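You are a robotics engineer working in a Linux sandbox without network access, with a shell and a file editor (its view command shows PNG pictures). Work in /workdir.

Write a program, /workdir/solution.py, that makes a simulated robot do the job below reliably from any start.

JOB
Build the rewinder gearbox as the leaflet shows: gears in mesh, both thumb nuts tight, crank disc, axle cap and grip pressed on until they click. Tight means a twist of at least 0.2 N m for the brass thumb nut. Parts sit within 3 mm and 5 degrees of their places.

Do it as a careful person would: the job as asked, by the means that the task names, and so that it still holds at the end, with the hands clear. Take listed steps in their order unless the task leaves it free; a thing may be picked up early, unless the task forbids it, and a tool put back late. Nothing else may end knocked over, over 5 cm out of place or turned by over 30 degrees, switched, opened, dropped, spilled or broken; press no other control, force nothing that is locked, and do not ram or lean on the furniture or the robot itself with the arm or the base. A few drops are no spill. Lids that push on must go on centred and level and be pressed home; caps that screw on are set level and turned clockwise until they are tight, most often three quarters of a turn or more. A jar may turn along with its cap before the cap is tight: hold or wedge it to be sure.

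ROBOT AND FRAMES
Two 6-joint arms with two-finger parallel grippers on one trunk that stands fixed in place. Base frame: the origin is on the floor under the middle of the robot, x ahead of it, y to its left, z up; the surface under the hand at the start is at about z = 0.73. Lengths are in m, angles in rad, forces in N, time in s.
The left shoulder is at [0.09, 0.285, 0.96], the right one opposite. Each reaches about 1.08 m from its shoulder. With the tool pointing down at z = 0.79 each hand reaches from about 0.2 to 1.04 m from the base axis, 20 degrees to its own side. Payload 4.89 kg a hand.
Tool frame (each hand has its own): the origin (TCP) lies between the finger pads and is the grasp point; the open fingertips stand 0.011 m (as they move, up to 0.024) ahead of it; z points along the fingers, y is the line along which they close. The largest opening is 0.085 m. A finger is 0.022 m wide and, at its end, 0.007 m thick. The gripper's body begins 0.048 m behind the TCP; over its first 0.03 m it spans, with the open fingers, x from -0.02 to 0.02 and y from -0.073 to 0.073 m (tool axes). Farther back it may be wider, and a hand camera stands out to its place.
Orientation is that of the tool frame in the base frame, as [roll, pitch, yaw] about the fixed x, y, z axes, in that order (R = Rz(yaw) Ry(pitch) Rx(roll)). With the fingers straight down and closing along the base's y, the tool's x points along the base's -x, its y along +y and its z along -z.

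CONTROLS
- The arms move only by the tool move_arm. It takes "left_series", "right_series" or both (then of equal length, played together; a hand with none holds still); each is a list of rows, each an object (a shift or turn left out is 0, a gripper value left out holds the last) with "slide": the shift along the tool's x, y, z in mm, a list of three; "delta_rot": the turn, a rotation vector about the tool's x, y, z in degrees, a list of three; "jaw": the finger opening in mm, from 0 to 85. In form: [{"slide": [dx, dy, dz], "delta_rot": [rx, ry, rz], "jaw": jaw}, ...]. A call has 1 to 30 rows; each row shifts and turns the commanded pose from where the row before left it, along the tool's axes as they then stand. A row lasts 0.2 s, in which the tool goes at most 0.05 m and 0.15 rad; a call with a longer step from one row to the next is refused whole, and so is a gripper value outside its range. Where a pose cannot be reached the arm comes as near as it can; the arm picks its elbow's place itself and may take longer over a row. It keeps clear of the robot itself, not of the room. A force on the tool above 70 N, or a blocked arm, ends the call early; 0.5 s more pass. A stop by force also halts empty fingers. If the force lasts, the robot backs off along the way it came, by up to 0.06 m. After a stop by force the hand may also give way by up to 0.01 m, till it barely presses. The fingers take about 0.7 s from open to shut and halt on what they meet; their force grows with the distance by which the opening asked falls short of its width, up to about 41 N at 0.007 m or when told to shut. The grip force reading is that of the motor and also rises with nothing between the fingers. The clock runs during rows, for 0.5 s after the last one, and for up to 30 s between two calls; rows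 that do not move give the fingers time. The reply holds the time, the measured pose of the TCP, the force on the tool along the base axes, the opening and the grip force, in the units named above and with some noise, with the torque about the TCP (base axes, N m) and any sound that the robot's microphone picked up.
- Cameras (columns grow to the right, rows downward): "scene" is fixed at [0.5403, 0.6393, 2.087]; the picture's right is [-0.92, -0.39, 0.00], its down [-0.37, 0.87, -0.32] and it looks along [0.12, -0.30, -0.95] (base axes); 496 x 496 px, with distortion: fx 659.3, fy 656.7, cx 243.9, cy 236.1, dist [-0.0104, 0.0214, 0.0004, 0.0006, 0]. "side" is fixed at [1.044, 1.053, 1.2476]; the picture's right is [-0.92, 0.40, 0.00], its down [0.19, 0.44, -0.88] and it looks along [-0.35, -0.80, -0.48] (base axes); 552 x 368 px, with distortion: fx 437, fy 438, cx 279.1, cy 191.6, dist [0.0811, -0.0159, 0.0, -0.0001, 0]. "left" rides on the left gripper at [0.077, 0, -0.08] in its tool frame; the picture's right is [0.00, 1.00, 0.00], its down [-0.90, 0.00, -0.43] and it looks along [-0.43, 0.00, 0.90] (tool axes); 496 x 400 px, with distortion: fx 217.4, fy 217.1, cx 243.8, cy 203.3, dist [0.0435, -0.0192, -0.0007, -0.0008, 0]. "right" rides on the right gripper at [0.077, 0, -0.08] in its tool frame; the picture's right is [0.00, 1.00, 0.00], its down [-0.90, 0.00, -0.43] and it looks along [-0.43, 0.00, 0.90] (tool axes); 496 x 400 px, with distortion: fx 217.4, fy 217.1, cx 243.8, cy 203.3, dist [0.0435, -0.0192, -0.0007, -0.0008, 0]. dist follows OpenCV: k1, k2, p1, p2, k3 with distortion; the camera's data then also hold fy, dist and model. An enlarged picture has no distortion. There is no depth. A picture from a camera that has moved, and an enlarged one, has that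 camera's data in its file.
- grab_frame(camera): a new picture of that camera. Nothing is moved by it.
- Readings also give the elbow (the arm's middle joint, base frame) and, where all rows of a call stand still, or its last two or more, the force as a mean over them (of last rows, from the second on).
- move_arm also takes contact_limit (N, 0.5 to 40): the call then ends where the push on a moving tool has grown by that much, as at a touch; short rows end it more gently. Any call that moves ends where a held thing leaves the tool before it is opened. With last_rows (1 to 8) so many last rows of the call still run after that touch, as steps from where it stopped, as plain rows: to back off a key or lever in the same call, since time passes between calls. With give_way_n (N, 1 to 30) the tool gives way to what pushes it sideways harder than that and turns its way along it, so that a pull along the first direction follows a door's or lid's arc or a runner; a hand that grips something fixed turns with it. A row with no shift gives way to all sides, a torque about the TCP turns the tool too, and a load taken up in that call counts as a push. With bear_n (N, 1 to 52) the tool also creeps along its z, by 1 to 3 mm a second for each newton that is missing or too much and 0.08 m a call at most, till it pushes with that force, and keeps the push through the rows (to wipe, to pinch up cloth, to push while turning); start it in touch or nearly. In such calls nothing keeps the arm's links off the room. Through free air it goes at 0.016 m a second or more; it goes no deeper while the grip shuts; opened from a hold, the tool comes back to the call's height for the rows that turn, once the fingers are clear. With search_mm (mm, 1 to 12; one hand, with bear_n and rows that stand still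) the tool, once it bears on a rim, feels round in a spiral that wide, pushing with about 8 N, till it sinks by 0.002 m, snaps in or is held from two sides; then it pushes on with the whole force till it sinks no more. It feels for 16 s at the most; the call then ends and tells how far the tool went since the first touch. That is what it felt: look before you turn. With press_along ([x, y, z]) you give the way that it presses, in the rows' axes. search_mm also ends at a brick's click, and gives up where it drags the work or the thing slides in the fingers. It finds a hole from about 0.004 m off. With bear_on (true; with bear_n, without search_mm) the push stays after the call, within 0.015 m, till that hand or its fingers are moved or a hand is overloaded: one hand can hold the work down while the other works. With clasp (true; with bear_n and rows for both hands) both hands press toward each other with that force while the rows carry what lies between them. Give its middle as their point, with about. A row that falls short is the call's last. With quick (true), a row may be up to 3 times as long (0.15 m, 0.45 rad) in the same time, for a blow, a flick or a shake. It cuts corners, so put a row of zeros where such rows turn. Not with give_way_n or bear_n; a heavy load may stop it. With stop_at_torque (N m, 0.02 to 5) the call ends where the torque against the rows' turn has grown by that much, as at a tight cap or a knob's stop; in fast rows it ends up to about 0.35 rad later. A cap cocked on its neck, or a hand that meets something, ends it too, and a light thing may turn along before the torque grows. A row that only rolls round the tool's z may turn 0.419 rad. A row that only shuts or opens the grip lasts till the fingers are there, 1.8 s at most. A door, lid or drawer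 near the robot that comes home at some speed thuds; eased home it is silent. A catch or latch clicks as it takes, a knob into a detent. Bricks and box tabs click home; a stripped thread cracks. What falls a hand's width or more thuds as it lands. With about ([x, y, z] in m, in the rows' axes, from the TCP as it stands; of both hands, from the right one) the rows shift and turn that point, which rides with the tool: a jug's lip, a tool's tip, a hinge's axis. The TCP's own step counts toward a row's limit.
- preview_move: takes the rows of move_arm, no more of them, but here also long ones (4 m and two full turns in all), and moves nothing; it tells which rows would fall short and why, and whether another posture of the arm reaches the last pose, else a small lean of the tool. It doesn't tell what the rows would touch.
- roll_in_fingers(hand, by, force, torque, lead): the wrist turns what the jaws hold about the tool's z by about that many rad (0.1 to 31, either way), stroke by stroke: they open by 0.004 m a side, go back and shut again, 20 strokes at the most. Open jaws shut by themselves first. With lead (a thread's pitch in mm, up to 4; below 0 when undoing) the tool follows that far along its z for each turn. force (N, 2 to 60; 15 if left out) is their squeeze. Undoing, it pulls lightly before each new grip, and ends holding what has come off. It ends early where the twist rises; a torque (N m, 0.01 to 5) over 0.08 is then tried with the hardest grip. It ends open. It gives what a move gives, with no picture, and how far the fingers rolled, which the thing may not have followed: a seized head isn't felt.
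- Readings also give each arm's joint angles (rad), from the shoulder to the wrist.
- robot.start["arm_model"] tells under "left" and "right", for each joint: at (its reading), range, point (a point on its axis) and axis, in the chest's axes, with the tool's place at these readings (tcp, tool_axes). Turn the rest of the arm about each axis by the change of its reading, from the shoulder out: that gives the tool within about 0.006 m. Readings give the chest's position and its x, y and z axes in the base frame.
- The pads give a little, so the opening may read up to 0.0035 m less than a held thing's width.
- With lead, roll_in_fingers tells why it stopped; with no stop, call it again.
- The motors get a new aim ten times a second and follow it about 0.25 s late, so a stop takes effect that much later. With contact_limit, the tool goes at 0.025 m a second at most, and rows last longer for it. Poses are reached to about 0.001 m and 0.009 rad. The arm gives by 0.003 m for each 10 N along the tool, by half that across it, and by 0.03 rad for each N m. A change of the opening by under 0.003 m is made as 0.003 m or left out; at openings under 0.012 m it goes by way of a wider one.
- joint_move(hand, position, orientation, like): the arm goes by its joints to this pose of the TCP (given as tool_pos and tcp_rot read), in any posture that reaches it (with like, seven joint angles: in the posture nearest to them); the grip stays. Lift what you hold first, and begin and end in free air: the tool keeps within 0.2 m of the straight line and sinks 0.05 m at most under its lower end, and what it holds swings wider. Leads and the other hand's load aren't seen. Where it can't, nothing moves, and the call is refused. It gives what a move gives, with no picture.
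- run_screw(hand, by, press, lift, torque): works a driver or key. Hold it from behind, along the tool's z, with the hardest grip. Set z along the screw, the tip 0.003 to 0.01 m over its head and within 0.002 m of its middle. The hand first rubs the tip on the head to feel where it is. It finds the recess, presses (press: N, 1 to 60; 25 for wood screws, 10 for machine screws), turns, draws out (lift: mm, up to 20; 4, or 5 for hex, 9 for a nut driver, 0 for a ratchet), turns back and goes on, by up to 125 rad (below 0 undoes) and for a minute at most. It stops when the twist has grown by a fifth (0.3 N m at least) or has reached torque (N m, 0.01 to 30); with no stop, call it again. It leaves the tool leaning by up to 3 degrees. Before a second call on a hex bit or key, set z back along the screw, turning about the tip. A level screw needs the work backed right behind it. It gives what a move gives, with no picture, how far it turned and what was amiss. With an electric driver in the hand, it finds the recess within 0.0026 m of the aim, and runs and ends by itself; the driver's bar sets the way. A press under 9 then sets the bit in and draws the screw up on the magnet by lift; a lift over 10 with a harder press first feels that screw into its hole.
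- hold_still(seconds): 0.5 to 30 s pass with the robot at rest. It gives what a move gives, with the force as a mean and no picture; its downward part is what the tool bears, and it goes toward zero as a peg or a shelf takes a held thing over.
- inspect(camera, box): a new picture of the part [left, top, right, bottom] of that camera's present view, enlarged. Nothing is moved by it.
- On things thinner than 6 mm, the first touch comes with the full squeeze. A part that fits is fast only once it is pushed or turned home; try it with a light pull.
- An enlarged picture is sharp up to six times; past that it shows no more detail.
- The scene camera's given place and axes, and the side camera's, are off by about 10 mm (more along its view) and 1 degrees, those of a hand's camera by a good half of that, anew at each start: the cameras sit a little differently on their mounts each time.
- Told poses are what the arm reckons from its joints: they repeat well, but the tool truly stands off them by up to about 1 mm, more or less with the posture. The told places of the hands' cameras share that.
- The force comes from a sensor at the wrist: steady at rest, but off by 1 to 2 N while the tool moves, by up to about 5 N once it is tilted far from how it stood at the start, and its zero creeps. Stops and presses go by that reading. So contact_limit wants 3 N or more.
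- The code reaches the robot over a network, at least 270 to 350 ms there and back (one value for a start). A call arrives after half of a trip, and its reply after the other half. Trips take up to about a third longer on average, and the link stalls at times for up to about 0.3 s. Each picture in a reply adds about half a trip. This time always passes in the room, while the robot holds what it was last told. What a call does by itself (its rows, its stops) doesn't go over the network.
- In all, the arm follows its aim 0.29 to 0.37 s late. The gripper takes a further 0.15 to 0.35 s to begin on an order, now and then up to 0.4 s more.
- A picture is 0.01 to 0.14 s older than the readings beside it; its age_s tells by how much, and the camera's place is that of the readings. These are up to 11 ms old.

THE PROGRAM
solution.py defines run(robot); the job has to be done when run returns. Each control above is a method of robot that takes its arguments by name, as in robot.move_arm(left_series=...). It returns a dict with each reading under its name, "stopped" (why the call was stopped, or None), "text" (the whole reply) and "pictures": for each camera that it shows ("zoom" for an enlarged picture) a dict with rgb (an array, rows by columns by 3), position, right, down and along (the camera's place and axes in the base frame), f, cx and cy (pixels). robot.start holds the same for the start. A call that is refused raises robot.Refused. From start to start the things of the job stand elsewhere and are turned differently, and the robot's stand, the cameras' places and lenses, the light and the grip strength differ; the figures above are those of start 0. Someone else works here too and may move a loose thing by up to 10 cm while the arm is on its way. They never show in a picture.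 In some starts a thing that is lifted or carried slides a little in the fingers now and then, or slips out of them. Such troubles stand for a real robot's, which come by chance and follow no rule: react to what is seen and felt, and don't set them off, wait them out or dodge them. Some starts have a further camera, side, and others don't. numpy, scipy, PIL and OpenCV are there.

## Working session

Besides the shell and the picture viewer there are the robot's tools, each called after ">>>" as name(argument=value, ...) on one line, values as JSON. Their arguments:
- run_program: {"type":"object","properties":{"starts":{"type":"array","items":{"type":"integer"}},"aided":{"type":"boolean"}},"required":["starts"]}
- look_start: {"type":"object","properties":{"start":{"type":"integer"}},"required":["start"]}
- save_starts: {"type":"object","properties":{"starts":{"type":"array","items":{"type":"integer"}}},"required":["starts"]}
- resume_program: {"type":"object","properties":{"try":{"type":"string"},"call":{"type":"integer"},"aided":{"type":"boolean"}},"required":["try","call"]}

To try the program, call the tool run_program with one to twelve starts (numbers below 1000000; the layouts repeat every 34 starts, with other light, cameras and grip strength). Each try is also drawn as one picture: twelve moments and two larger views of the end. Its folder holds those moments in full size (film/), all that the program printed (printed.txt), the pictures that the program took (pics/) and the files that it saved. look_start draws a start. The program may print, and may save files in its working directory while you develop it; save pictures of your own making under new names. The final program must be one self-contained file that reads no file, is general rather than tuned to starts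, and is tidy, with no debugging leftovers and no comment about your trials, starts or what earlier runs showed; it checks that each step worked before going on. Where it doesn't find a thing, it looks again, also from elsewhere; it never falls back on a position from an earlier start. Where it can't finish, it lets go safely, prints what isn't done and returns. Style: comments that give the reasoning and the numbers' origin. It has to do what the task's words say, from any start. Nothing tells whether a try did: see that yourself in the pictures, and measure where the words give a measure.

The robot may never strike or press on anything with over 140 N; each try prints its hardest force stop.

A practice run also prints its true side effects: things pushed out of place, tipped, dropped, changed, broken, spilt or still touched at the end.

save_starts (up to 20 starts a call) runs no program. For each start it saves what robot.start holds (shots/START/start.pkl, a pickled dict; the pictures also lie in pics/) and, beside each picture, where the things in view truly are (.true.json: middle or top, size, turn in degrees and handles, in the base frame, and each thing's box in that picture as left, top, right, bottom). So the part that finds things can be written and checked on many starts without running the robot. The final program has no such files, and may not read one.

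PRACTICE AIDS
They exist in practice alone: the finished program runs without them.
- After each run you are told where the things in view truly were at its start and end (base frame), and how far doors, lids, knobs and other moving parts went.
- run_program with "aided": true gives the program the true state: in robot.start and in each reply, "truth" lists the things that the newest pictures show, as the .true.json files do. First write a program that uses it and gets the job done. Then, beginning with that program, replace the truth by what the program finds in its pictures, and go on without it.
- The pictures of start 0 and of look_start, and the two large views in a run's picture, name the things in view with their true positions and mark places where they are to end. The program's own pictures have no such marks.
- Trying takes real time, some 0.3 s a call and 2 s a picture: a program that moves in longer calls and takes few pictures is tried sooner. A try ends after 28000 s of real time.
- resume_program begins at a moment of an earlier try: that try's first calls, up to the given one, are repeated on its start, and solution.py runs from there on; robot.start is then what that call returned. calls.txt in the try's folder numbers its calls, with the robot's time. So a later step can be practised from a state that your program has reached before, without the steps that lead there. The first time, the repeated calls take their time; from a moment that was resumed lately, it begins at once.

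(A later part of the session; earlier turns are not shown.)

>>> run_program(starts=[35,47,83,82,70,71,74,77,79,84,88,91])

```text
start 35: the program ran to its end; ended at 1660 s after 689 calls; force stops 0; side effects: none; picture: runs/033_start35/film.png
truly, at the start (base frame, m): gearbox base middle [0.907, 0.083, 0.777], turned -135.0 degrees; train gear middle [1.016, 0.385, 0.76], turned 156.0 degrees; short gear spacer middle [0.892, 0.164, 0.746], turned -154.0 degrees; train gear middle [1.068, 0.107, 0.755], turned 44.0 degrees; medium gear spacer middle [0.792, 0.264, 0.739], turned 134.0 degrees; train gear middle [1.102, 0.324, 0.75], turned 89.0 degrees; tall gear spacer middle [0.927, 0.32, 0.755], turned -122.0 degrees; train gear middle [0.87, 0.337, 0.743], turned -125.0 degrees; gearbox pillar middle [0.852, -0.145, 0.761], turned -92.0 degrees; gearbox pillar middle [0.798, -0.231, 0.749], turned -92.0 degrees; gearbox bridge middle [0.815, 0.153, 0.754], turned -135.0 degrees; brass thumb nut middle [0.737, 0.227, 0.737], turned 168.0 degrees; brass thumb nut middle [0.702, -0.206, 0.748], turned 68.0 degrees; crank disc middle [0.638, 0.037, 0.756], turned -2.0 degrees; axle cap middle [0.591, -0.081, 0.749], turned -120.0 degrees; crank grip middle [0.805, -0.097, 0.748], turned 52.0 degrees
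truly, at the end (base frame, m): gearbox base middle [0.874, 0.08, 0.777], turned -119.0 degrees; train gear middle [0.899, 0.125, 0.769], turned -52.0 degrees; short gear spacer middle [0.882, 0.095, 0.755], turned -69.0 degrees; train gear middle [0.882, 0.095, 0.773], turned 46.0 degrees; medium gear spacer middle [0.865, 0.065, 0.76], turned -165.0 degrees; train gear middle [0.866, 0.065, 0.777], turned -109.0 degrees; tall gear spacer middle [0.849, 0.035, 0.764], turned -62.0 degrees; train gear middle [0.849, 0.035, 0.791], turned -63.0 degrees; gearbox pillar middle [0.924, 0.171, 0.769], turned 95.0 degrees; gearbox pillar middle [0.823, -0.012, 0.769], turned 95.0 degrees; gearbox bridge middle [0.874, 0.08, 0.791], turned -119.0 degrees; brass thumb nut middle [0.924, 0.171, 0.8], turned -145.0 degrees; brass thumb nut middle [0.824, -0.011, 0.8], turned 139.0 degrees; crank disc middle [0.849, 0.035, 0.809], turned -118.0 degrees; axle cap middle [0.849, 0.034, 0.812], turned -29.0 degrees; crank grip middle [0.841, 0.019, 0.818], turned 94.0 degrees
The gearbox is built.
['no clear way']

start 47: the program ran to its end; ended at 1484 s after 656 calls; force stops 0; side effects: none; picture: runs/033_start47/film.png
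truly, at the start (base frame, m): gearbox base middle [0.837, 0.224, 0.777], turned -135.0 degrees; train gear middle [1.053, 0.494, 0.76], turned 160.0 degrees; short gear spacer middle [0.768, 0.376, 0.746], turned -61.0 degrees; train gear middle [0.921, 0.176, 0.755], turned -76.0 degrees; medium gear spacer middle [0.853, 0.47, 0.751], turned -92.0 degrees; train gear middle [0.989, 0.552, 0.75], turned -55.0 degrees; tall gear spacer middle [0.939, 0.445, 0.755], turned 94.0 degrees; train gear middle [0.876, 0.398, 0.755], turned 154.0 degrees; gearbox pillar middle [0.851, 0.098, 0.761], turned 153.0 degrees; gearbox pillar middle [0.727, 0.008, 0.761], turned -135.0 degrees; gearbox bridge middle [0.745, 0.295, 0.754], turned -135.0 degrees; brass thumb nut middle [0.628, 0.313, 0.737], turned -76.0 degrees; brass thumb nut middle [0.642, -0.045, 0.748], turned 89.0 degrees; crank disc middle [0.518, 0.064, 0.756], turned 124.0 degrees; axle cap middle [0.547, 0.129, 0.749], turned -26.0 degrees; crank grip middle [0.633, 0.123, 0.748], turned 83.0 degrees
truly, at the end (base frame, m): gearbox base middle [0.832, 0.225, 0.777], turned -137.0 degrees; train gear middle [0.87, 0.261, 0.769], turned -60.0 degrees; short gear spacer middle [0.844, 0.237, 0.755], turned 31.0 degrees; train gear middle [0.845, 0.237, 0.773], turned -31.0 degrees; medium gear spacer middle [0.819, 0.214, 0.76], turned -56.0 degrees; train gear middle [0.819, 0.214, 0.777], turned -35.0 degrees; tall gear spacer middle [0.794, 0.191, 0.764], turned 121.0 degrees; train gear middle [0.794, 0.19, 0.791], turned -180.0 degrees; gearbox pillar middle [0.755, 0.155, 0.769], turned -148.0 degrees; gearbox pillar middle [0.908, 0.296, 0.769], turned -76.0 degrees; gearbox bridge middle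 [0.832, 0.226, 0.791], turned -137.0 degrees; brass thumb nut middle [0.908, 0.296, 0.8], turned -71.0 degrees; brass thumb nut middle [0.755, 0.155, 0.8], turned 147.0 degrees; crank disc middle [0.794, 0.19, 0.809], turned -136.0 degrees; axle cap middle [0.794, 0.19, 0.812], turned 31.0 degrees; crank grip middle [0.781, 0.178, 0.818], turned 113.0 degrees
The gearbox is built.
[]

start 83: the program ran to its end; ended at 1500 s after 653 calls; force stops 0; side effects: none; picture: runs/033_start83/film.png
truly, at the start (base frame, m): gearbox base middle [0.73, 0.401, 0.777], turned -135.0 degrees; train gear middle [0.907, 0.586, 0.76], turned 22.0 degrees; short gear spacer middle [0.618, 0.579, 0.734], turned 160.0 degrees; train gear middle [0.846, 0.395, 0.755], turned -12.0 degrees; medium gear spacer middle [0.73, 0.593, 0.751], turned 9.0 degrees; train gear middle [1.007, 0.633, 0.747], turned -148.0 degrees; tall gear spacer middle [0.802, 0.564, 0.755], turned 49.0 degrees; train gear middle [0.742, 0.717, 0.743], turned 17.0 degrees; gearbox pillar middle [0.736, 0.301, 0.761], turned -50.0 degrees; gearbox pillar middle [0.621, 0.185, 0.761], turned -135.0 degrees; gearbox bridge middle [0.639, 0.472, 0.754], turned -135.0 degrees; brass thumb nut middle [0.589, 0.282, 0.748], turned 144.0 degrees; brass thumb nut middle [0.425, 0.217, 0.748], turned -148.0 degrees; crank disc middle [0.481, 0.17, 0.756], turned -31.0 degrees; axle cap middle [0.627, 0.224, 0.749], turned -128.0 degrees; crank grip middle [0.537, 0.28, 0.748], turned 0.0 degrees
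truly, at the end (base frame, m): gearbox base middle [0.729, 0.402, 0.777], turned -135.0 degrees; train gear middle [0.766, 0.438, 0.769], turned 57.0 degrees; short gear spacer middle [0.742, 0.415, 0.755], turned 171.0 degrees; train gear middle [0.742, 0.414, 0.773], turned 23.0 degrees; medium gear spacer middle [0.717, 0.39, 0.76], turned 24.0 degrees; train gear middle [0.717, 0.39, 0.777], turned 155.0 degrees; tall gear spacer middle [0.692, 0.366, 0.764], turned 78.0 degrees; train gear middle [0.692, 0.366, 0.791], turned 30.0 degrees; gearbox pillar middle [0.655, 0.33, 0.769], turned -5.0 degrees; gearbox pillar middle [0.803, 0.475, 0.769], turned -76.0 degrees; gearbox bridge middle [0.729, 0.403, 0.791], turned -135.0 degrees; brass thumb nut middle [0.655, 0.329, 0.8], turned 176.0 degrees; brass thumb nut middle [0.803, 0.475, 0.8], turned -159.0 degrees; crank disc middle [0.692, 0.366, 0.809], turned -135.0 degrees; axle cap middle [0.692, 0.366, 0.812], turned -84.0 degrees; crank grip middle [0.68, 0.354, 0.818], turned 119.0 degrees
The gearbox is built.
['the bridge is not on its seat', 'the bridge is not on its seat']

start 82: the program ran to its end; ended at 1407 s after 604 calls; force stops 0; side effects: none; picture: runs/033_start82/film.png
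truly, at the start (base frame, m): gearbox base middle [0.766, 0.295, 0.777], turned -135.0 degrees; train gear middle [0.916, 0.617, 0.76], turned 21.0 degrees; short gear spacer middle [0.762, 0.646, 0.734], turned 18.0 degrees; train gear middle [0.888, 0.298, 0.755], turned 175.0 degrees; medium gear spacer middle [0.835, 0.463, 0.751], turned -48.0 degrees; train gear middle [0.997, 0.441, 0.75], turned 41.0 degrees; tall gear spacer middle [0.936, 0.498, 0.755], turned -86.0 degrees; train gear middle [0.657, 0.444, 0.752], turned 3.0 degrees; gearbox pillar middle [0.932, 0.361, 0.761], turned 28.0 degrees; gearbox pillar middle [0.644, 0.049, 0.761], turned 170.0 degrees; gearbox bridge middle [0.674, 0.366, 0.754], turned -135.0 degrees; brass thumb nut middle [0.572, 0.234, 0.748], turned 165.0 degrees; brass thumb nut middle [0.503, 0.199, 0.748], turned -62.0 degrees; crank disc middle [0.457, 0.122, 0.756], turned -21.0 degrees; axle cap middle [0.488, 0.036, 0.737], turned 120.0 degrees; crank grip middle [0.643, 0.106, 0.748], turned -15.0 degrees
truly, at the end (base frame, m): gearbox base middle [0.767, 0.295, 0.777], turned -135.0 degrees; train gear middle [0.804, 0.331, 0.769], turned 54.0 degrees; short gear spacer middle [0.779, 0.307, 0.755], turned 34.0 degrees; train gear middle [0.779, 0.307, 0.773], turned -140.0 degrees; medium gear spacer middle [0.755, 0.282, 0.76], turned -15.0 degrees; train gear middle [0.755, 0.282, 0.777], turned 64.0 degrees; tall gear spacer middle [0.73, 0.258, 0.764], turned -55.0 degrees; train gear middle [0.731, 0.258, 0.792], turned 23.0 degrees; gearbox pillar middle [0.693, 0.221, 0.769], turned 73.0 degrees; gearbox pillar middle [0.841, 0.368, 0.769], turned -127.0 degrees; gearbox bridge middle [0.767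, 0.295, 0.791], turned -135.0 degrees; brass thumb nut middle [0.694, 0.221, 0.8], turned -165.0 degrees; brass thumb nut middle [0.841, 0.368, 0.8], turned -15.0 degrees; crank disc middle [0.73, 0.258, 0.809], turned -134.0 degrees; axle cap middle [0.73, 0.258, 0.812], turned -165.0 degrees; crank grip middle [0.718, 0.246, 0.818], turned 147.0 degrees
The gearbox is built.
[]

start 70: the program ran to its end; ended at 1553 s after 655 calls; force stops 0; side effects: none; picture: runs/033_start70/film.png
truly, at the start (base frame, m): gearbox base middle [0.785, 0.27, 0.777], turned 30.0 degrees; train gear middle [1.041, 0.478, 0.76], turned -7.0 degrees; short gear spacer middle [0.692, 0.526, 0.734], turned 107.0 degrees; train gear middle [0.972, 0.356, 0.755], turned -120.0 degrees; medium gear spacer middle [0.739, 0.558, 0.739], turned 64.0 degrees; train gear middle [0.919, 0.634, 0.751], turned 117.0 degrees; tall gear spacer middle [0.734, 0.477, 0.755], turned 31.0 degrees; train gear middle [0.656, 0.472, 0.743], turned -66.0 degrees; gearbox pillar middle [0.693, 0.071, 0.761], turned 154.0 degrees; gearbox pillar middle [0.658, -0.03, 0.738], turned 40.0 degrees; gearbox bridge middle [0.674, 0.366, 0.754], turned -135.0 degrees; brass thumb nut middle [0.556, 0.262, 0.748], turned 133.0 degrees; brass thumb nut middle [0.485, 0.164, 0.748], turned 96.0 degrees; crank disc middle [0.506, 0.221, 0.756], turned -139.0 degrees; axle cap middle [0.555, 0.118, 0.749], turned -68.0 degrees; crank grip middle [0.447, 0.146, 0.748], turned -6.0 degrees
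truly, at the end (base frame, m): gearbox base middle [0.785, 0.27, 0.777], turned 29.0 degrees; train gear middle [0.74, 0.245, 0.769], turned 95.0 degrees; short gear spacer middle [0.77, 0.262, 0.755], turned 132.0 degrees; train gear middle [0.77, 0.262, 0.773], turned -74.0 degrees; medium gear spacer middle [0.8, 0.279, 0.76], turned 63.0 degrees; train gear middle [0.8, 0.279, 0.777], turned 114.0 degrees; tall gear spacer middle [0.83, 0.296, 0.765], turned -95.0 degrees; train gear middle [0.831, 0.296, 0.792], turned -52.0 degrees; gearbox pillar middle [0.695, 0.22, 0.769], turned -162.0 degrees; gearbox pillar middle [0.877, 0.321, 0.769], turned -75.0 degrees; gearbox bridge middle [0.786, 0.27, 0.791], turned 29.0 degrees; brass thumb nut middle [0.876, 0.321, 0.8], turned 146.0 degrees; brass thumb nut middle [0.694, 0.22, 0.8], turned 82.0 degrees; crank disc middle [0.831, 0.296, 0.809], turned 27.0 degrees; axle cap middle [0.831, 0.296, 0.812], turned -24.0 degrees; crank grip middle [0.846, 0.304, 0.818], turned 85.0 degrees
The gearbox is built.
['pick tall spacer', 'pick grip']

start 71: the program ran to its end; ended at 1525 s after 632 calls; force stops 0; side effects: none; picture: runs/033_start71/film.png
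truly, at the start (base frame, m): gearbox base middle [0.801, 0.33, 0.777], turned -135.0 degrees; train gear middle [1.094, 0.554, 0.756], turned -173.0 degrees; short gear spacer middle [0.754, 0.647, 0.734], turned -52.0 degrees; train gear middle [0.832, 0.245, 0.755], turned 138.0 degrees; medium gear spacer middle [0.713, 0.535, 0.739], turned -80.0 degrees; train gear middle [1.007, 0.604, 0.751], turned -16.0 degrees; tall gear spacer middle [0.858, 0.548, 0.755], turned -108.0 degrees; train gear middle [0.787, 0.576, 0.751], turned 117.0 degrees; gearbox pillar middle [0.874, 0.288, 0.761], turned 39.0 degrees; gearbox pillar middle [0.701, 0.033, 0.749], turned 165.0 degrees; gearbox bridge middle [0.709, 0.401, 0.754], turned -135.0 degrees; brass thumb nut middle [0.711, 0.189, 0.748], turned -172.0 degrees; brass thumb nut middle [0.537, 0.287, 0.748], turned 25.0 degrees; crank disc middle [0.584, 0.18, 0.756], turned 83.0 degrees; axle cap middle [0.463, 0.125, 0.736], turned -69.0 degrees; crank grip middle [0.493, 0.199, 0.748], turned -10.0 degrees
truly, at the end (base frame, m): gearbox base middle [0.8, 0.33, 0.777], turned -136.0 degrees; train gear middle [0.837, 0.367, 0.769], turned -101.0 degrees; short gear spacer middle [0.813, 0.342, 0.755], turned -33.0 degrees; train gear middle [0.813, 0.342, 0.773], turned -162.0 degrees; medium gear spacer middle [0.788, 0.318, 0.76], turned -56.0 degrees; train gear middle [0.788, 0.318, 0.777], turned 97.0 degrees; tall gear spacer middle [0.763, 0.294, 0.765], turned -78.0 degrees; train gear middle [0.763, 0.294, 0.792], turned 144.0 degrees; gearbox pillar middle [0.726, 0.258, 0.769], turned 83.0 degrees; gearbox pillar middle [0.875, 0.403, 0.769], turned -135.0 degrees; gearbox bridge middle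 [0.8, 0.33, 0.791], turned -136.0 degrees; brass thumb nut middle [0.726, 0.258, 0.8], turned -177.0 degrees; brass thumb nut middle [0.875, 0.403, 0.8], turned 53.0 degrees; crank disc middle [0.763, 0.294, 0.809], turned -134.0 degrees; axle cap middle [0.763, 0.294, 0.812], turned 169.0 degrees; crank grip middle [0.751, 0.281, 0.818], turned 145.0 degrees
The gearbox is built.
['the bridge is not on its seat']

start 74: the program ran to its end; ended at 1395 s after 577 calls; force stops 0; side effects: none; picture: runs/033_start74/film.png
truly, at the start (base frame, m): gearbox base middle [0.73, 0.33, 0.777], turned -135.0 degrees; train gear middle [0.946, 0.44, 0.76], turned -12.0 degrees; short gear spacer middle [0.776, 0.537, 0.746], turned 14.0 degrees; train gear middle [0.89, 0.369, 0.755], turned -148.0 degrees; medium gear spacer middle [0.763, 0.65, 0.739], turned 47.0 degrees; train gear middle [0.903, 0.599, 0.75], turned -25.0 degrees; tall gear spacer middle [0.787, 0.622, 0.755], turned 19.0 degrees; train gear middle [0.655, 0.547, 0.743], turned 89.0 degrees; gearbox pillar middle [0.828, 0.257, 0.761], turned 154.0 degrees; gearbox pillar middle [0.622, 0.07, 0.761], turned -113.0 degrees; gearbox bridge middle [0.639, 0.401, 0.754], turned -135.0 degrees; brass thumb nut middle [0.602, 0.206, 0.748], turned -99.0 degrees; brass thumb nut middle [0.513, 0.086, 0.748], turned -13.0 degrees; crank disc middle [0.411, 0.235, 0.756], turned -66.0 degrees; axle cap middle [0.463, 0.114, 0.749], turned -139.0 degrees; crank grip middle [0.486, 0.247, 0.748], turned -157.0 degrees
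truly, at the end (base frame, m): gearbox base middle [0.728, 0.33, 0.777], turned -135.0 degrees; train gear middle [0.765, 0.367, 0.769], turned 2.0 degrees; short gear spacer middle [0.741, 0.342, 0.755], turned 16.0 degrees; train gear middle [0.741, 0.342, 0.773], turned -84.0 degrees; medium gear spacer middle [0.716, 0.318, 0.76], turned 139.0 degrees; train gear middle [0.716, 0.318, 0.777], turned 5.0 degrees; tall gear spacer middle [0.691, 0.294, 0.764], turned 34.0 degrees; train gear middle [0.691, 0.294, 0.791], turned 108.0 degrees; gearbox pillar middle [0.654, 0.257, 0.769], turned -146.0 degrees; gearbox pillar middle [0.802, 0.403, 0.769], turned -54.0 degrees; gearbox bridge middle [0.728, 0.33, 0.791], turned -135.0 degrees; brass thumb nut middle [0.654, 0.257, 0.8], turned -72.0 degrees; brass thumb nut middle [0.802, 0.403, 0.8], turned 31.0 degrees; crank disc middle [0.691, 0.294, 0.809], turned -132.0 degrees; axle cap middle [0.691, 0.294, 0.812], turned -79.0 degrees; crank grip middle [0.68, 0.281, 0.818], turned 36.0 degrees
The gearbox is built.
[]

start 77: the program ran to its end; ended at 1567 s after 648 calls; force stops 0; side effects: none; picture: runs/033_start77/film.png
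truly, at the start (base frame, m): gearbox base middle [0.877, 0.215, 0.777], turned -160.0 degrees; train gear middle [1.018, 0.44, 0.76], turned 62.0 degrees; short gear spacer middle [0.95, 0.45, 0.746], turned 53.0 degrees; train gear middle [1.037, 0.296, 0.755], turned -157.0 degrees; medium gear spacer middle [0.82, 0.314, 0.751], turned 70.0 degrees; train gear middle [0.988, 0.577, 0.748], turned -150.0 degrees; tall gear spacer middle [0.75, 0.433, 0.743], turned -166.0 degrees; train gear middle [0.801, 0.465, 0.749], turned -151.0 degrees; gearbox pillar middle [0.812, 0.047, 0.761], turned -170.0 degrees; gearbox pillar middle [0.675, -0.091, 0.761], turned -85.0 degrees; gearbox bridge middle [0.745, 0.295, 0.754], turned -135.0 degrees; brass thumb nut middle [0.658, 0.158, 0.748], turned 82.0 degrees; brass thumb nut middle [0.566, -0.029, 0.737], turned -49.0 degrees; crank disc middle [0.648, -0.032, 0.756], turned 128.0 degrees; axle cap middle [0.597, -0.074, 0.737], turned -4.0 degrees; crank grip middle [0.562, 0.135, 0.748], turned -4.0 degrees
truly, at the end (base frame, m): gearbox base middle [0.87, 0.226, 0.777], turned -137.0 degrees; train gear middle [0.908, 0.261, 0.769], turned 178.0 degrees; short gear spacer middle [0.882, 0.238, 0.755], turned 77.0 degrees; train gear middle [0.883, 0.238, 0.773], turned -30.0 degrees; medium gear spacer middle [0.857, 0.215, 0.76], turned 145.0 degrees; train gear middle [0.857, 0.215, 0.777], turned 145.0 degrees; tall gear spacer middle [0.831, 0.191, 0.764], turned -137.0 degrees; train gear middle [0.832, 0.191, 0.792], turned -118.0 degrees; gearbox pillar middle [0.793, 0.156, 0.769], turned -113.0 degrees; gearbox pillar middle [0.946, 0.296, 0.769], turned -12.0 degrees; gearbox bridge middle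 [0.87, 0.226, 0.791], turned -137.0 degrees; brass thumb nut middle [0.946, 0.297, 0.8], turned 127.0 degrees; brass thumb nut middle [0.793, 0.155, 0.8], turned -52.0 degrees; crank disc middle [0.831, 0.191, 0.809], turned -131.0 degrees; axle cap middle [0.831, 0.191, 0.812], turned 69.0 degrees; crank grip middle [0.82, 0.178, 0.818], turned 151.0 degrees
The gearbox is built.
[]

start 79: the program ran to its end; ended at 1778 s after 753 calls; force stops 0; side effects: none; picture: runs/033_start79/film.png
truly, at the start (base frame, m): gearbox base middle [0.742, 0.34, 0.777], turned 33.0 degrees; train gear middle [1.031, 0.556, 0.754], turned -2.0 degrees; short gear spacer middle [0.81, 0.626, 0.746], turned 32.0 degrees; train gear middle [0.906, 0.354, 0.755], turned -139.0 degrees; medium gear spacer middle [0.676, 0.56, 0.737], turned 52.0 degrees; train gear middle [0.973, 0.479, 0.75], turned 167.0 degrees; tall gear spacer middle [0.653, 0.563, 0.743], turned -117.0 degrees; train gear middle [0.764, 0.673, 0.743], turned 40.0 degrees; gearbox pillar middle [0.844, 0.298, 0.761], turned 141.0 degrees; gearbox pillar middle [0.665, 0.059, 0.749], turned -158.0 degrees; gearbox bridge middle [0.639, 0.401, 0.754], turned -135.0 degrees; brass thumb nut middle [0.519, 0.41, 0.737], turned -53.0 degrees; brass thumb nut middle [0.503, 0.273, 0.748], turned -13.0 degrees; crank disc middle [0.511, 0.1, 0.756], turned -25.0 degrees; axle cap middle [0.463, 0.065, 0.737], turned 87.0 degrees; crank grip middle [0.525, 0.186, 0.748], turned -14.0 degrees
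truly, at the end (base frame, m): gearbox base middle [0.738, 0.344, 0.777], turned 30.0 degrees; train gear middle [0.693, 0.318, 0.769], turned -92.0 degrees; short gear spacer middle [0.723, 0.335, 0.755], turned 34.0 degrees; train gear middle [0.724, 0.335, 0.773], turned -116.0 degrees; medium gear spacer middle [0.753, 0.353, 0.76], turned 84.0 degrees; train gear middle [0.753, 0.353, 0.777], turned -177.0 degrees; tall gear spacer middle [0.783, 0.37, 0.765], turned -117.0 degrees; train gear middle [0.783, 0.37, 0.792], turned 39.0 degrees; gearbox pillar middle [0.829, 0.396, 0.769], turned 171.0 degrees; gearbox pillar middle [0.648, 0.292, 0.769], turned -125.0 degrees; gearbox bridge middle [0.738, 0.344, 0.791], turned 30.0 degrees; brass thumb nut middle [0.828, 0.396, 0.8], turned -17.0 degrees; brass thumb nut middle [0.649, 0.291, 0.8], turned 32.0 degrees; crank disc middle [0.783, 0.37, 0.809], turned 29.0 degrees; axle cap middle [0.783, 0.37, 0.812], turned 162.0 degrees; crank grip middle [0.798, 0.378, 0.818], turned 110.0 degrees
The gearbox is built.
['the bridge is not on its seat', 'stopped in row 10 (left hand): the held ']

start 84: the program ran to its end; ended at 1460 s after 610 calls; force stops 0; side effects: none; picture: runs/033_start84/film.png
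truly, at the start (base frame, m): gearbox base middle [0.773, 0.301, 0.777], turned -135.0 degrees; train gear middle [1.063, 0.454, 0.76], turned 158.0 degrees; short gear spacer middle [0.813, 0.561, 0.735], turned -96.0 degrees; train gear middle [0.931, 0.272, 0.755], turned 127.0 degrees; medium gear spacer middle [0.756, 0.479, 0.739], turned -124.0 degrees; train gear middle [0.869, 0.599, 0.745], turned 36.0 degrees; tall gear spacer middle [0.776, 0.544, 0.743], turned -86.0 degrees; train gear middle [0.919, 0.397, 0.755], turned 122.0 degrees; gearbox pillar middle [0.89, 0.196, 0.761], turned 88.0 degrees; gearbox pillar middle [0.705, 0.012, 0.761], turned 171.0 degrees; gearbox bridge middle [0.709, 0.33, 0.754], turned -135.0 degrees; brass thumb nut middle [0.684, 0.129, 0.748], turned -135.0 degrees; brass thumb nut middle [0.483, 0.103, 0.748], turned -126.0 degrees; crank disc middle [0.504, 0.194, 0.756], turned -92.0 degrees; axle cap middle [0.576, 0.004, 0.749], turned -25.0 degrees; crank grip middle [0.613, 0.106, 0.748], turned 35.0 degrees
truly, at the end (base frame, m): gearbox base middle [0.771, 0.3, 0.777], turned -135.0 degrees; train gear middle [0.808, 0.336, 0.769], turned 109.0 degrees; short gear spacer middle [0.783, 0.312, 0.755], turned -63.0 degrees; train gear middle [0.783, 0.312, 0.773], turned 90.0 degrees; medium gear spacer middle [0.759, 0.287, 0.76], turned -45.0 degrees; train gear middle [0.759, 0.287, 0.777], turned 90.0 degrees; tall gear spacer middle [0.735, 0.263, 0.764], turned -55.0 degrees; train gear middle [0.735, 0.263, 0.791], turned 162.0 degrees; gearbox pillar middle [0.698, 0.227, 0.769], turned 133.0 degrees; gearbox pillar middle [0.845, 0.373, 0.769], turned -129.0 degrees; gearbox bridge middle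 [0.772, 0.3, 0.791], turned -135.0 degrees; brass thumb nut middle [0.698, 0.226, 0.8], turned -92.0 degrees; brass thumb nut middle [0.845, 0.373, 0.8], turned -83.0 degrees; crank disc middle [0.735, 0.263, 0.809], turned -132.0 degrees; axle cap middle [0.735, 0.263, 0.812], turned 51.0 degrees; crank grip middle [0.723, 0.25, 0.818], turned -69.0 degrees
The gearbox is built.
[]

start 88: the program ran to its end; ended at 1643 s after 675 calls; force stops 0; side effects: none; picture: runs/033_start88/film.png
truly, at the start (base frame, m): gearbox base middle [0.875, 0.218, 0.777], turned 19.0 degrees; train gear middle [1.039, 0.432, 0.76], turned -148.0 degrees; short gear spacer middle [0.808, 0.454, 0.734], turned 32.0 degrees; train gear middle [1.035, 0.326, 0.755], turned -117.0 degrees; medium gear spacer middle [0.84, 0.516, 0.739], turned 51.0 degrees; train gear middle [0.97, 0.53, 0.75], turned 58.0 degrees; tall gear spacer middle [0.747, 0.363, 0.755], turned 24.0 degrees; train gear middle [0.901, 0.445, 0.755], turned -54.0 degrees; gearbox pillar middle [0.762, -0.016, 0.761], turned -163.0 degrees; gearbox pillar middle [0.684, -0.035, 0.761], turned -99.0 degrees; gearbox bridge middle [0.745, 0.295, 0.754], turned -135.0 degrees; brass thumb nut middle [0.704, 0.11, 0.748], turned -45.0 degrees; brass thumb nut middle [0.576, 0.202, 0.748], turned -116.0 degrees; crank disc middle [0.568, 0.016, 0.756], turned 128.0 degrees; axle cap middle [0.587, 0.102, 0.749], turned -113.0 degrees; crank grip middle [0.725, 0.04, 0.748], turned -127.0 degrees
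truly, at the end (base frame, m): gearbox base middle [0.839, 0.225, 0.777], turned 21.0 degrees; train gear middle [0.79, 0.207, 0.769], turned -32.0 degrees; short gear spacer middle [0.822, 0.219, 0.755], turned 97.0 degrees; train gear middle [0.823, 0.219, 0.773], turned -5.0 degrees; medium gear spacer middle [0.855, 0.232, 0.76], turned 55.0 degrees; train gear middle [0.855, 0.232, 0.777], turned 65.0 degrees; tall gear spacer middle [0.887, 0.244, 0.764], turned 54.0 degrees; train gear middle [0.887, 0.244, 0.791], turned -43.0 degrees; gearbox pillar middle [0.936, 0.263, 0.769], turned -112.0 degrees; gearbox pillar middle [0.742, 0.188, 0.769], turned -48.0 degrees; gearbox bridge middle [0.839, 0.225, 0.791], turned 21.0 degrees; brass thumb nut middle [0.936, 0.263, 0.8], turned -56.0 degrees; brass thumb nut middle [0.742, 0.188, 0.8], turned -101.0 degrees; crank disc middle [0.887, 0.244, 0.809], turned 19.0 degrees; axle cap middle [0.887, 0.244, 0.812], turned -78.0 degrees; crank grip middle [0.904, 0.25, 0.818], turned -85.0 degrees
The gearbox is built.
['pick thumb nut']

start 91: the program ran to its end; ended at 1503 s after 614 calls; force stops 0; side effects: none; picture: runs/033_start91/film.png
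truly, at the start (base frame, m): gearbox base middle [0.871, 0.205, 0.777], turned 64.0 degrees; train gear middle [1.093, 0.482, 0.756], turned -106.0 degrees; short gear spacer middle [0.832, 0.4, 0.746], turned 48.0 degrees; train gear middle [1.022, 0.317, 0.755], turned -135.0 degrees; medium gear spacer middle [0.873, 0.491, 0.751], turned -56.0 degrees; train gear middle [0.909, 0.543, 0.75], turned 52.0 degrees; tall gear spacer middle [0.914, 0.456, 0.755], turned -133.0 degrees; train gear middle [0.989, 0.452, 0.755], turned -20.0 degrees; gearbox pillar middle [0.779, -0.007, 0.761], turned -155.0 degrees; gearbox pillar middle [0.681, -0.086, 0.761], turned -44.0 degrees; gearbox bridge middle [0.745, 0.295, 0.754], turned -135.0 degrees; brass thumb nut middle [0.735, 0.071, 0.748], turned -115.0 degrees; brass thumb nut middle [0.575, -0.046, 0.737], turned 136.0 degrees; crank disc middle [0.633, 0.148, 0.756], turned -6.0 degrees; axle cap middle [0.653, -0.043, 0.749], turned -132.0 degrees; crank grip middle [0.625, -0.024, 0.748], turned 4.0 degrees
truly, at the end (base frame, m): gearbox base middle [0.872, 0.205, 0.777], turned 64.0 degrees; train gear middle [0.849, 0.158, 0.769], turned 56.0 degrees; short gear spacer middle [0.865, 0.189, 0.755], turned 51.0 degrees; train gear middle [0.864, 0.189, 0.773], turned 19.0 degrees; medium gear spacer middle [0.879, 0.22, 0.76], turned 8.0 degrees; train gear middle [0.879, 0.22, 0.777], turned 161.0 degrees; tall gear spacer middle [0.894, 0.251, 0.764], turned -85.0 degrees; train gear middle [0.894, 0.251, 0.791], turned 22.0 degrees; gearbox pillar middle [0.917, 0.298, 0.769], turned -76.0 degrees; gearbox pillar middle [0.827, 0.111, 0.769], turned 50.0 degrees; gearbox bridge middle [0.872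, 0.205, 0.791], turned 64.0 degrees; brass thumb nut middle [0.917, 0.298, 0.8], turned -56.0 degrees; brass thumb nut middle [0.827, 0.111, 0.8], turned 172.0 degrees; crank disc middle [0.894, 0.251, 0.809], turned 63.0 degrees; axle cap middle [0.894, 0.251, 0.812], turned -38.0 degrees; crank grip middle [0.902, 0.267, 0.818], turned 147.0 degrees
The gearbox is built.
[]
```

```bash
cd /workdir; for s in 83 71 79; do echo "== $s"; grep "on hand" runs/033_start$s/log.txt; sed -n '/=== STEP 9 /,/=== STEP 10 /p' runs/033_start$s/log.txt | cut -c1-165; done; grep -h "on hand" runs/033_*/log.txt | cut -c1-60 | tr '\n' ';'
```

```text
== 83
105 243s on hand [ 76.43  -0.07 -78.39] stock missing []
332 659s === STEP 9 bridge state332
335 666s   feel 40.0 left 0.0 dF [-0.5  0.1  0.2]
337 670s pick bridge True 0.89 shift [ 0.3  -0.07 -0.12] tilt 0 lean 0 w 28.0/28.0 [ 0.11 -0.   20.16]
341 673s   base True 0.82 3 [-0.21  0.2  -0.47] [0.   0.01 0.07]
342 673s   load 0.79 [ 0.15 -0.01 20.18] axis [-0.13 -0.02] at [ 0.16 -0.31 86.99] yaw -0.38
344 676s   load 0.81 [ 0.14  0.01 20.18] axis [-0.12 -0.01] at [-0.06 -0.47 82.9 ] yaw 0.10
346 678s   load 0.81 [ 0.11  0.04 20.15] axis [-0.12 -0.01] at [ 0.07  0.32 78.99] yaw 0.12
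348 684s   feel 29.5 left 6.5 dF [0.2 0.2 0.3]
349 687s lift 0 lower bridge 0.2
351 692s   feel 35.6 left 0.0 dF [ 0.6  0.1 -0.7]
356 695s   base True 0.49 3 [ 0.07 -0.33 -0.6 ] [-0.05  0.01  0.08]
357 695s seat bridge True 0.71/0.78 [0.06 0.11 2.25] tilt 0.8
357 695s TROUBLE in step the bridge is not on its seat
359 701s recovered, load False
363 702s   base True 0.52 3 [-0.74  0.09 -0.36] [-0.04  0.09 -0.06]
364 702s seat bridge True 0.70/0.79 [0.08 0.21 2.42] tilt 0.7
367 710s   feel 40.1 left 0.0 dF [-0.2 -0.3  0.1]
369 715s   feel 34.8 left 0.0 dF [ 0.5  0.1 -0.8]
369 715s pick bridge True 0.76 shift [ 0.01 -0.38 -0.13] tilt 1 lean 0 w 28.0/28.0 [ 0.57  0.   20.49]
374 718s   base True 0.77 3 [ 0.08 -0.04 -0.32] [-0.    0.01  0.01]
375 718s   load 0.72 [ 1.37 -0.01 21.1 ] axis [ 0.31 -0.  ] at [ 0.64 -0.01 86.42] yaw -0.20
377 721s   load 0.77 [ 1.42 -0.04 21.15] axis [ 0.42 -0.  ] at [-0.01  0.08 83.07] yaw 0.29
379 723s   load 0.77 [ 1.44  0.01 21.16] axis [ 0.44 -0.01] at [-0.28  0.12 79.06] yaw -0.21
381 728s   feel 29.5 left 9.0 dF [0.  0.5 0.4]
384 752s    ~ move_arm {'bear_n': 8, 'search_mm': 1.5} None ['the left tool went since the first touch: [0.0003, 0.0002, -0.0003]']
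385 769s    ~ move_arm {'bear_n': 8, 'search_mm': 1.5} None ['the left tool went since the first touch: [-0.0001, -0.0006, -0.0001]']
386 772s lift 0 lower bridge 1.6
388 777s   feel 33.6 left 0.0 dF [ 0.   0.  -0.4]
393 780s   base True 0.51 3 [-0.83  0.11  0.04] [-0.05  0.07 -0.02]
394 780s seat bridge True 0.72/0.86 [0.05 0.13 1.77] tilt 0.6
394 780s TROUBLE in step the bridge is not on its seat
396 786s recovered, load False
400 787s   base True 0.51 3 [-0.11 -0.13 -0.21] [-0.05  0.08 -0.01]
401 787s seat bridge True 0.71/0.82 [0.06 0.15 1.92] tilt 0.6
404 796s   feel 40.3 left 0.0 dF [ 0.5 -0.3 -0.2]
406 800s   feel 35.3 left 0.0 dF [ 0.3  0.  -0.8]
406 800s pick bridge True 0.81 shift [-1.14 -1.45  0.11] tilt 1 lean 0 w 28.0/28.0 [ 0.12 -0.   19.96]
410 802s   base True 0.77 3 [ 0.28 -0.02 -0.03] [-0.    0.    0.02]
411 802s   load 0.80 [ 0.01  0.04 19.9 ] axis [0.31 0.02] at [-1.08 -0.46 86.92] yaw 0.01
413 805s   load 0.80 [ 0.02  0.02 19.91] axis [0.25 0.01] at [ 0.45  0.39 82.79] yaw -0.03
415 807s   load 0.83 [ 0.01  0.04 19.9 ] axis [0.27 0.02] at [ 0.49  0.45 78.61] yaw -0.03
417 813s   feel 29.5 left 2.0 dF [ 0.2 -0.4  0.4]
417 813s lift 0 lower bridge 1.5
419 817s   feel 34.6 left 0.0 dF [ 0.3 -0.4 -0.3]
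423 819s   base True 0.48 3 [0.04 0.45 0.19] [-0.03  0.03 -0.01]
424 819s seat bridge True 0.74/0.84 [ 0.04 -0.08  1.49] tilt 0.1
424 819s === STEP 10 thumb nut state424
== 71
105 257s on hand [ 76.7    0.17 -79.55] stock missing []
355 748s === STEP 9 bridge state355
358 756s   feel 40.0 left 0.0 dF [ 0.4 -0.3  1. ]
360 760s pick bridge True 0.83 shift [ 0.16 -0.2  -0.02] tilt 0 lean 0 w 28.0/28.1 [-0.12 -0.   20.33]
364 763s   base True 0.74 3 [-0.08  0.11 -0.56] [0.   0.04 0.06]
365 763s   load 0.77 [ 0.06  0.1  20.48] axis [-0.07  0.02] at [ 0.51 -0.37 87.66] yaw 0.32
367 767s   load 0.73 [ 0.05  0.1  20.47] axis [-0.18  0.02] at [-0.29 -0.22 82.79] yaw -0.18
369 769s   load 0.76 [-0.01  0.12 20.42] axis [-0.21  0.03] at [-0.08 -0.35 78.95] yaw -0.19
371 774s   feel 29.5 left 15.0 dF [ 0.   0.  -0.8]
372 781s    ~ move_arm {'bear_n': 5, 'search_mm': 4} stopped in row 2 (left hand): it sank and bears again, or is held from two sides; the commanded pose is now the 
372 781s lift 0 lower bridge 0.3
374 785s   feel 35.7 left 0.0 dF [-0.1 -0.4 -0.2]
378 787s   base True 0.49 3 [0.02 0.06 0.  ] [-0.07  0.03 -0.04]
379 787s seat bridge True 0.66/0.80 [0.06 0.13 1.19] tilt 0.6
379 787s TROUBLE in step the bridge is not on its seat
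381 793s recovered, load False
385 795s   base True 0.48 3 [-0.07  0.2  -0.25] [-0.04  0.03 -0.17]
386 795s seat bridge True 0.67/0.84 [ 0.04 -0.02  1.24] tilt 0.6
386 795s === STEP 10 thumb nut state386
== 79
106 244s on hand [ 76.96  -0.16 -79.54] stock missing []
355 753s === STEP 9 bridge state355
359 766s   feel 40.1 left 0.0 dF [-0.3 -0.3 -0.1]
361 770s pick bridge True 0.76 shift [0.68 0.3  0.31] tilt 0 lean 0 w 28.0/28.2 [ 0.23  0.   20.72]
365 777s   base True 0.66 3 [0.56 0.13 0.22] [-0.    0.01  0.14]
366 777s   load 0.73 [-0.29 -0.11 20.3 ] axis [-0.24  0.06] at [-0.3   0.05 86.97] yaw -0.32
368 780s   load 0.73 [-0.27 -0.03 20.31] axis [-0.19  0.06] at [-0.26  0.15 83.56] yaw 0.19
370 782s   load 0.72 [-0.23 -0.09 20.35] axis [-0.19  0.06] at [ 0.28 -0.48 79.02] yaw 0.19
372 788s   feel 29.5 left 8.2 dF [-0.8 -0.1  0.7]
375 811s    ~ move_arm {'bear_n': 8, 'search_mm': 1.5} None ['the left tool went since the first touch: [0.0004, 0.0, -0.0003]']
376 828s    ~ move_arm {'bear_n': 8, 'search_mm': 1.5} None ['the left tool went since the first touch: [-0.0006, -0.0003, -0.0004]']
376 828s lift 0 lower bridge 1.1
378 833s   feel 35.1 left 0.0 dF [-0.7  0.2 -0.2]
383 836s   base True 0.53 3 [ 0.39  0.19 -0.68] [ 0.03  0.02 -0.02]
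384 836s seat bridge True 0.70/0.75 [-0.02  0.17  2.81] tilt 0.8
384 836s TROUBLE in step the bridge is not on its seat
386 843s recovered, load False
390 844s   base False 0.53 3 [ 2.18 -0.63 -1.11] [ 0.02 -0.01  0.02]
394 849s   base True 0.56 3 [1.29 0.06 0.13] [ 0.   -0.   -0.08]
396 852s seat bridge True 0.70/0.73 [-0.09 -0.05  2.97] tilt 1.2
399 858s   feel 40.0 left 0.0 dF [ 0.6 -0.7  0.6]
401 863s   feel 34.3 left 0.0 dF [-0.2  0.6 -1.1]
401 863s pick bridge True 0.73 shift [-0.87 -0.84  0.04] tilt 1 lean 0 w 28.0/28.2 [ 0.06  0.   20.2 ]
405 864s   base True 0.65 3 [-0.88 -0.11  0.24] [-0.    0.02  0.16]
406 864s   load 0.66 [ 0.52 -0.06 20.62] axis [0.91 0.01] at [ 0.3   0.5  85.65] yaw -0.56
408 868s   load 0.65 [ 0.47 -0.04 20.58] axis [ 0.85 -0.01] at [-0.52  0.   83.61] yaw -0.07
410 870s   load 0.66 [ 0.46 -0.07 20.57] axis [0.89 0.05] at [ 0.9  -0.13 78.52] yaw 0.45
412 876s   feel 29.5 left 2.5 dF [-0.6  0.2  0.4]
415 900s    ~ move_arm {'bear_n': 8, 'search_mm': 1.5} None ['the left tool went since the first touch: [-0.0001, -0.0001, -0.0004]']
416 917s    ~ move_arm {'bear_n': 8, 'search_mm': 1.5} None ['the left tool went since the first touch: [-0.002, 0.0017, -0.0002]']
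416 917s lift 0 lower bridge 1.3
418 922s   feel 34.0 left 0.0 dF [-0.7 -0.2  0.4]
423 925s   base False 0.53 3 [ 1.09  1.62 -1.45] [ 0.01 -0.02 -2.1 ]
427 929s   base False 0.55 3 [-0.19  2.17  0.03] [ 0.04  0.03 -2.14]
430 934s   base False 0.37 2 [-0.99  2.97  0.87] [-0.06 -0.03 -2.84]
449 941s AFAR
454 961s   base True 0.47 3 [-0.48 -0.15  0.58] [-0.03  0.03  0.04]
456 965s seat bridge True 0.85/0.78 [ 0.05 -0.02  1.18] tilt 0.2
456 965s === STEP 10 thumb nut state456
106 262s on hand [ 80.28  -0.2  -77.84] stock missing [];137 291s on hand [ 76.75   0.03 -79.54] stock missing ['blue;105 245s on hand [ 76.79  -0.01 -79.59] stock missing [];105 257s on hand [ 76.7    0.17 -79.55] stock missing [];105 246s on hand [ 76.72   0.11 -79.5 ] stock missing [];106 265s on hand [ 77.06   0.06 -79.57] stock missing [];106 244s on hand [ 76.96  -0.16 -79.54] stock missing [];106 252s on hand [ 77.83   0.07 -79.24] stock missing [];105 243s on hand [ 76.43  -0.07 -78.39] stock missing [];105 253s on hand [ 76.94  -0.14 -79.6 ] stock missing [];106 248s on hand [ 76.75  -0.11 -79.51] stock missing [];105 248s on hand [ 76.98   0.14 -79.65] stock missing [];
```

```bash
cd /workdir && grep -B4 -A6 "no clear" runs/033_start35/log.txt | cut -c1-150; ls runs/033_start35/noway*
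```

```text
607 1508s pressed [-1.5  0.6  6.8] [ 51.58   0.28 100.46] w 0.0
608 1509s   feel 7.2 left 0.0 dF [ 1.2 -0.4 -7.5]
608 1509s === STEP 14 grip state608
613 1513s   base True 0.71 3 [-0.12 -0.44  0.37] [-0.04  0.02  0.53]
613 1513s TROUBLE in travel no clear way
613 1513s === STEP -1 noway state613
615 1521s recovered, load False
620 1525s   base True 0.66 3 [ 0.15 -0.54 -0.04] [-0.05 -0.01 -0.04]
625 1529s   base True 0.68 3 [-0.01  0.11  0.74] [-0.24  0.02 -0.02]
626 1529s seat grip False 0.16/0.00 [ 3.3  -0.27  9.49] tilt 0.3
629 1540s   feel 40.0 left 0.0 dF [0.1 0.2 0.4]
runs/033_start35/noway613.pkl
```

```bash
cd /workdir && ls && wc -l src/*.py && ls runs | tail -15
```

```text
pics
runs
shots
solution.py
src
src_030
start0
w
x
    98 src/10_maths.py
   126 src/20_shapes.py
    81 src/25_kit.py
   297 src/30_vision.py
   195 src/35_finding.py
   180 src/40_arm.py
   371 src/50_bench.py
    97 src/60_eye.py
   353 src/70_worker.py
   196 src/80_handler.py
   324 src/90_builder.py
  2318 total
031_start65
031_start66
031_start67
033_start35
033_start47
033_start70
033_start71
033_start74
033_start77
033_start79
033_start82
033_start83
033_start84
033_start88
033_start91
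```

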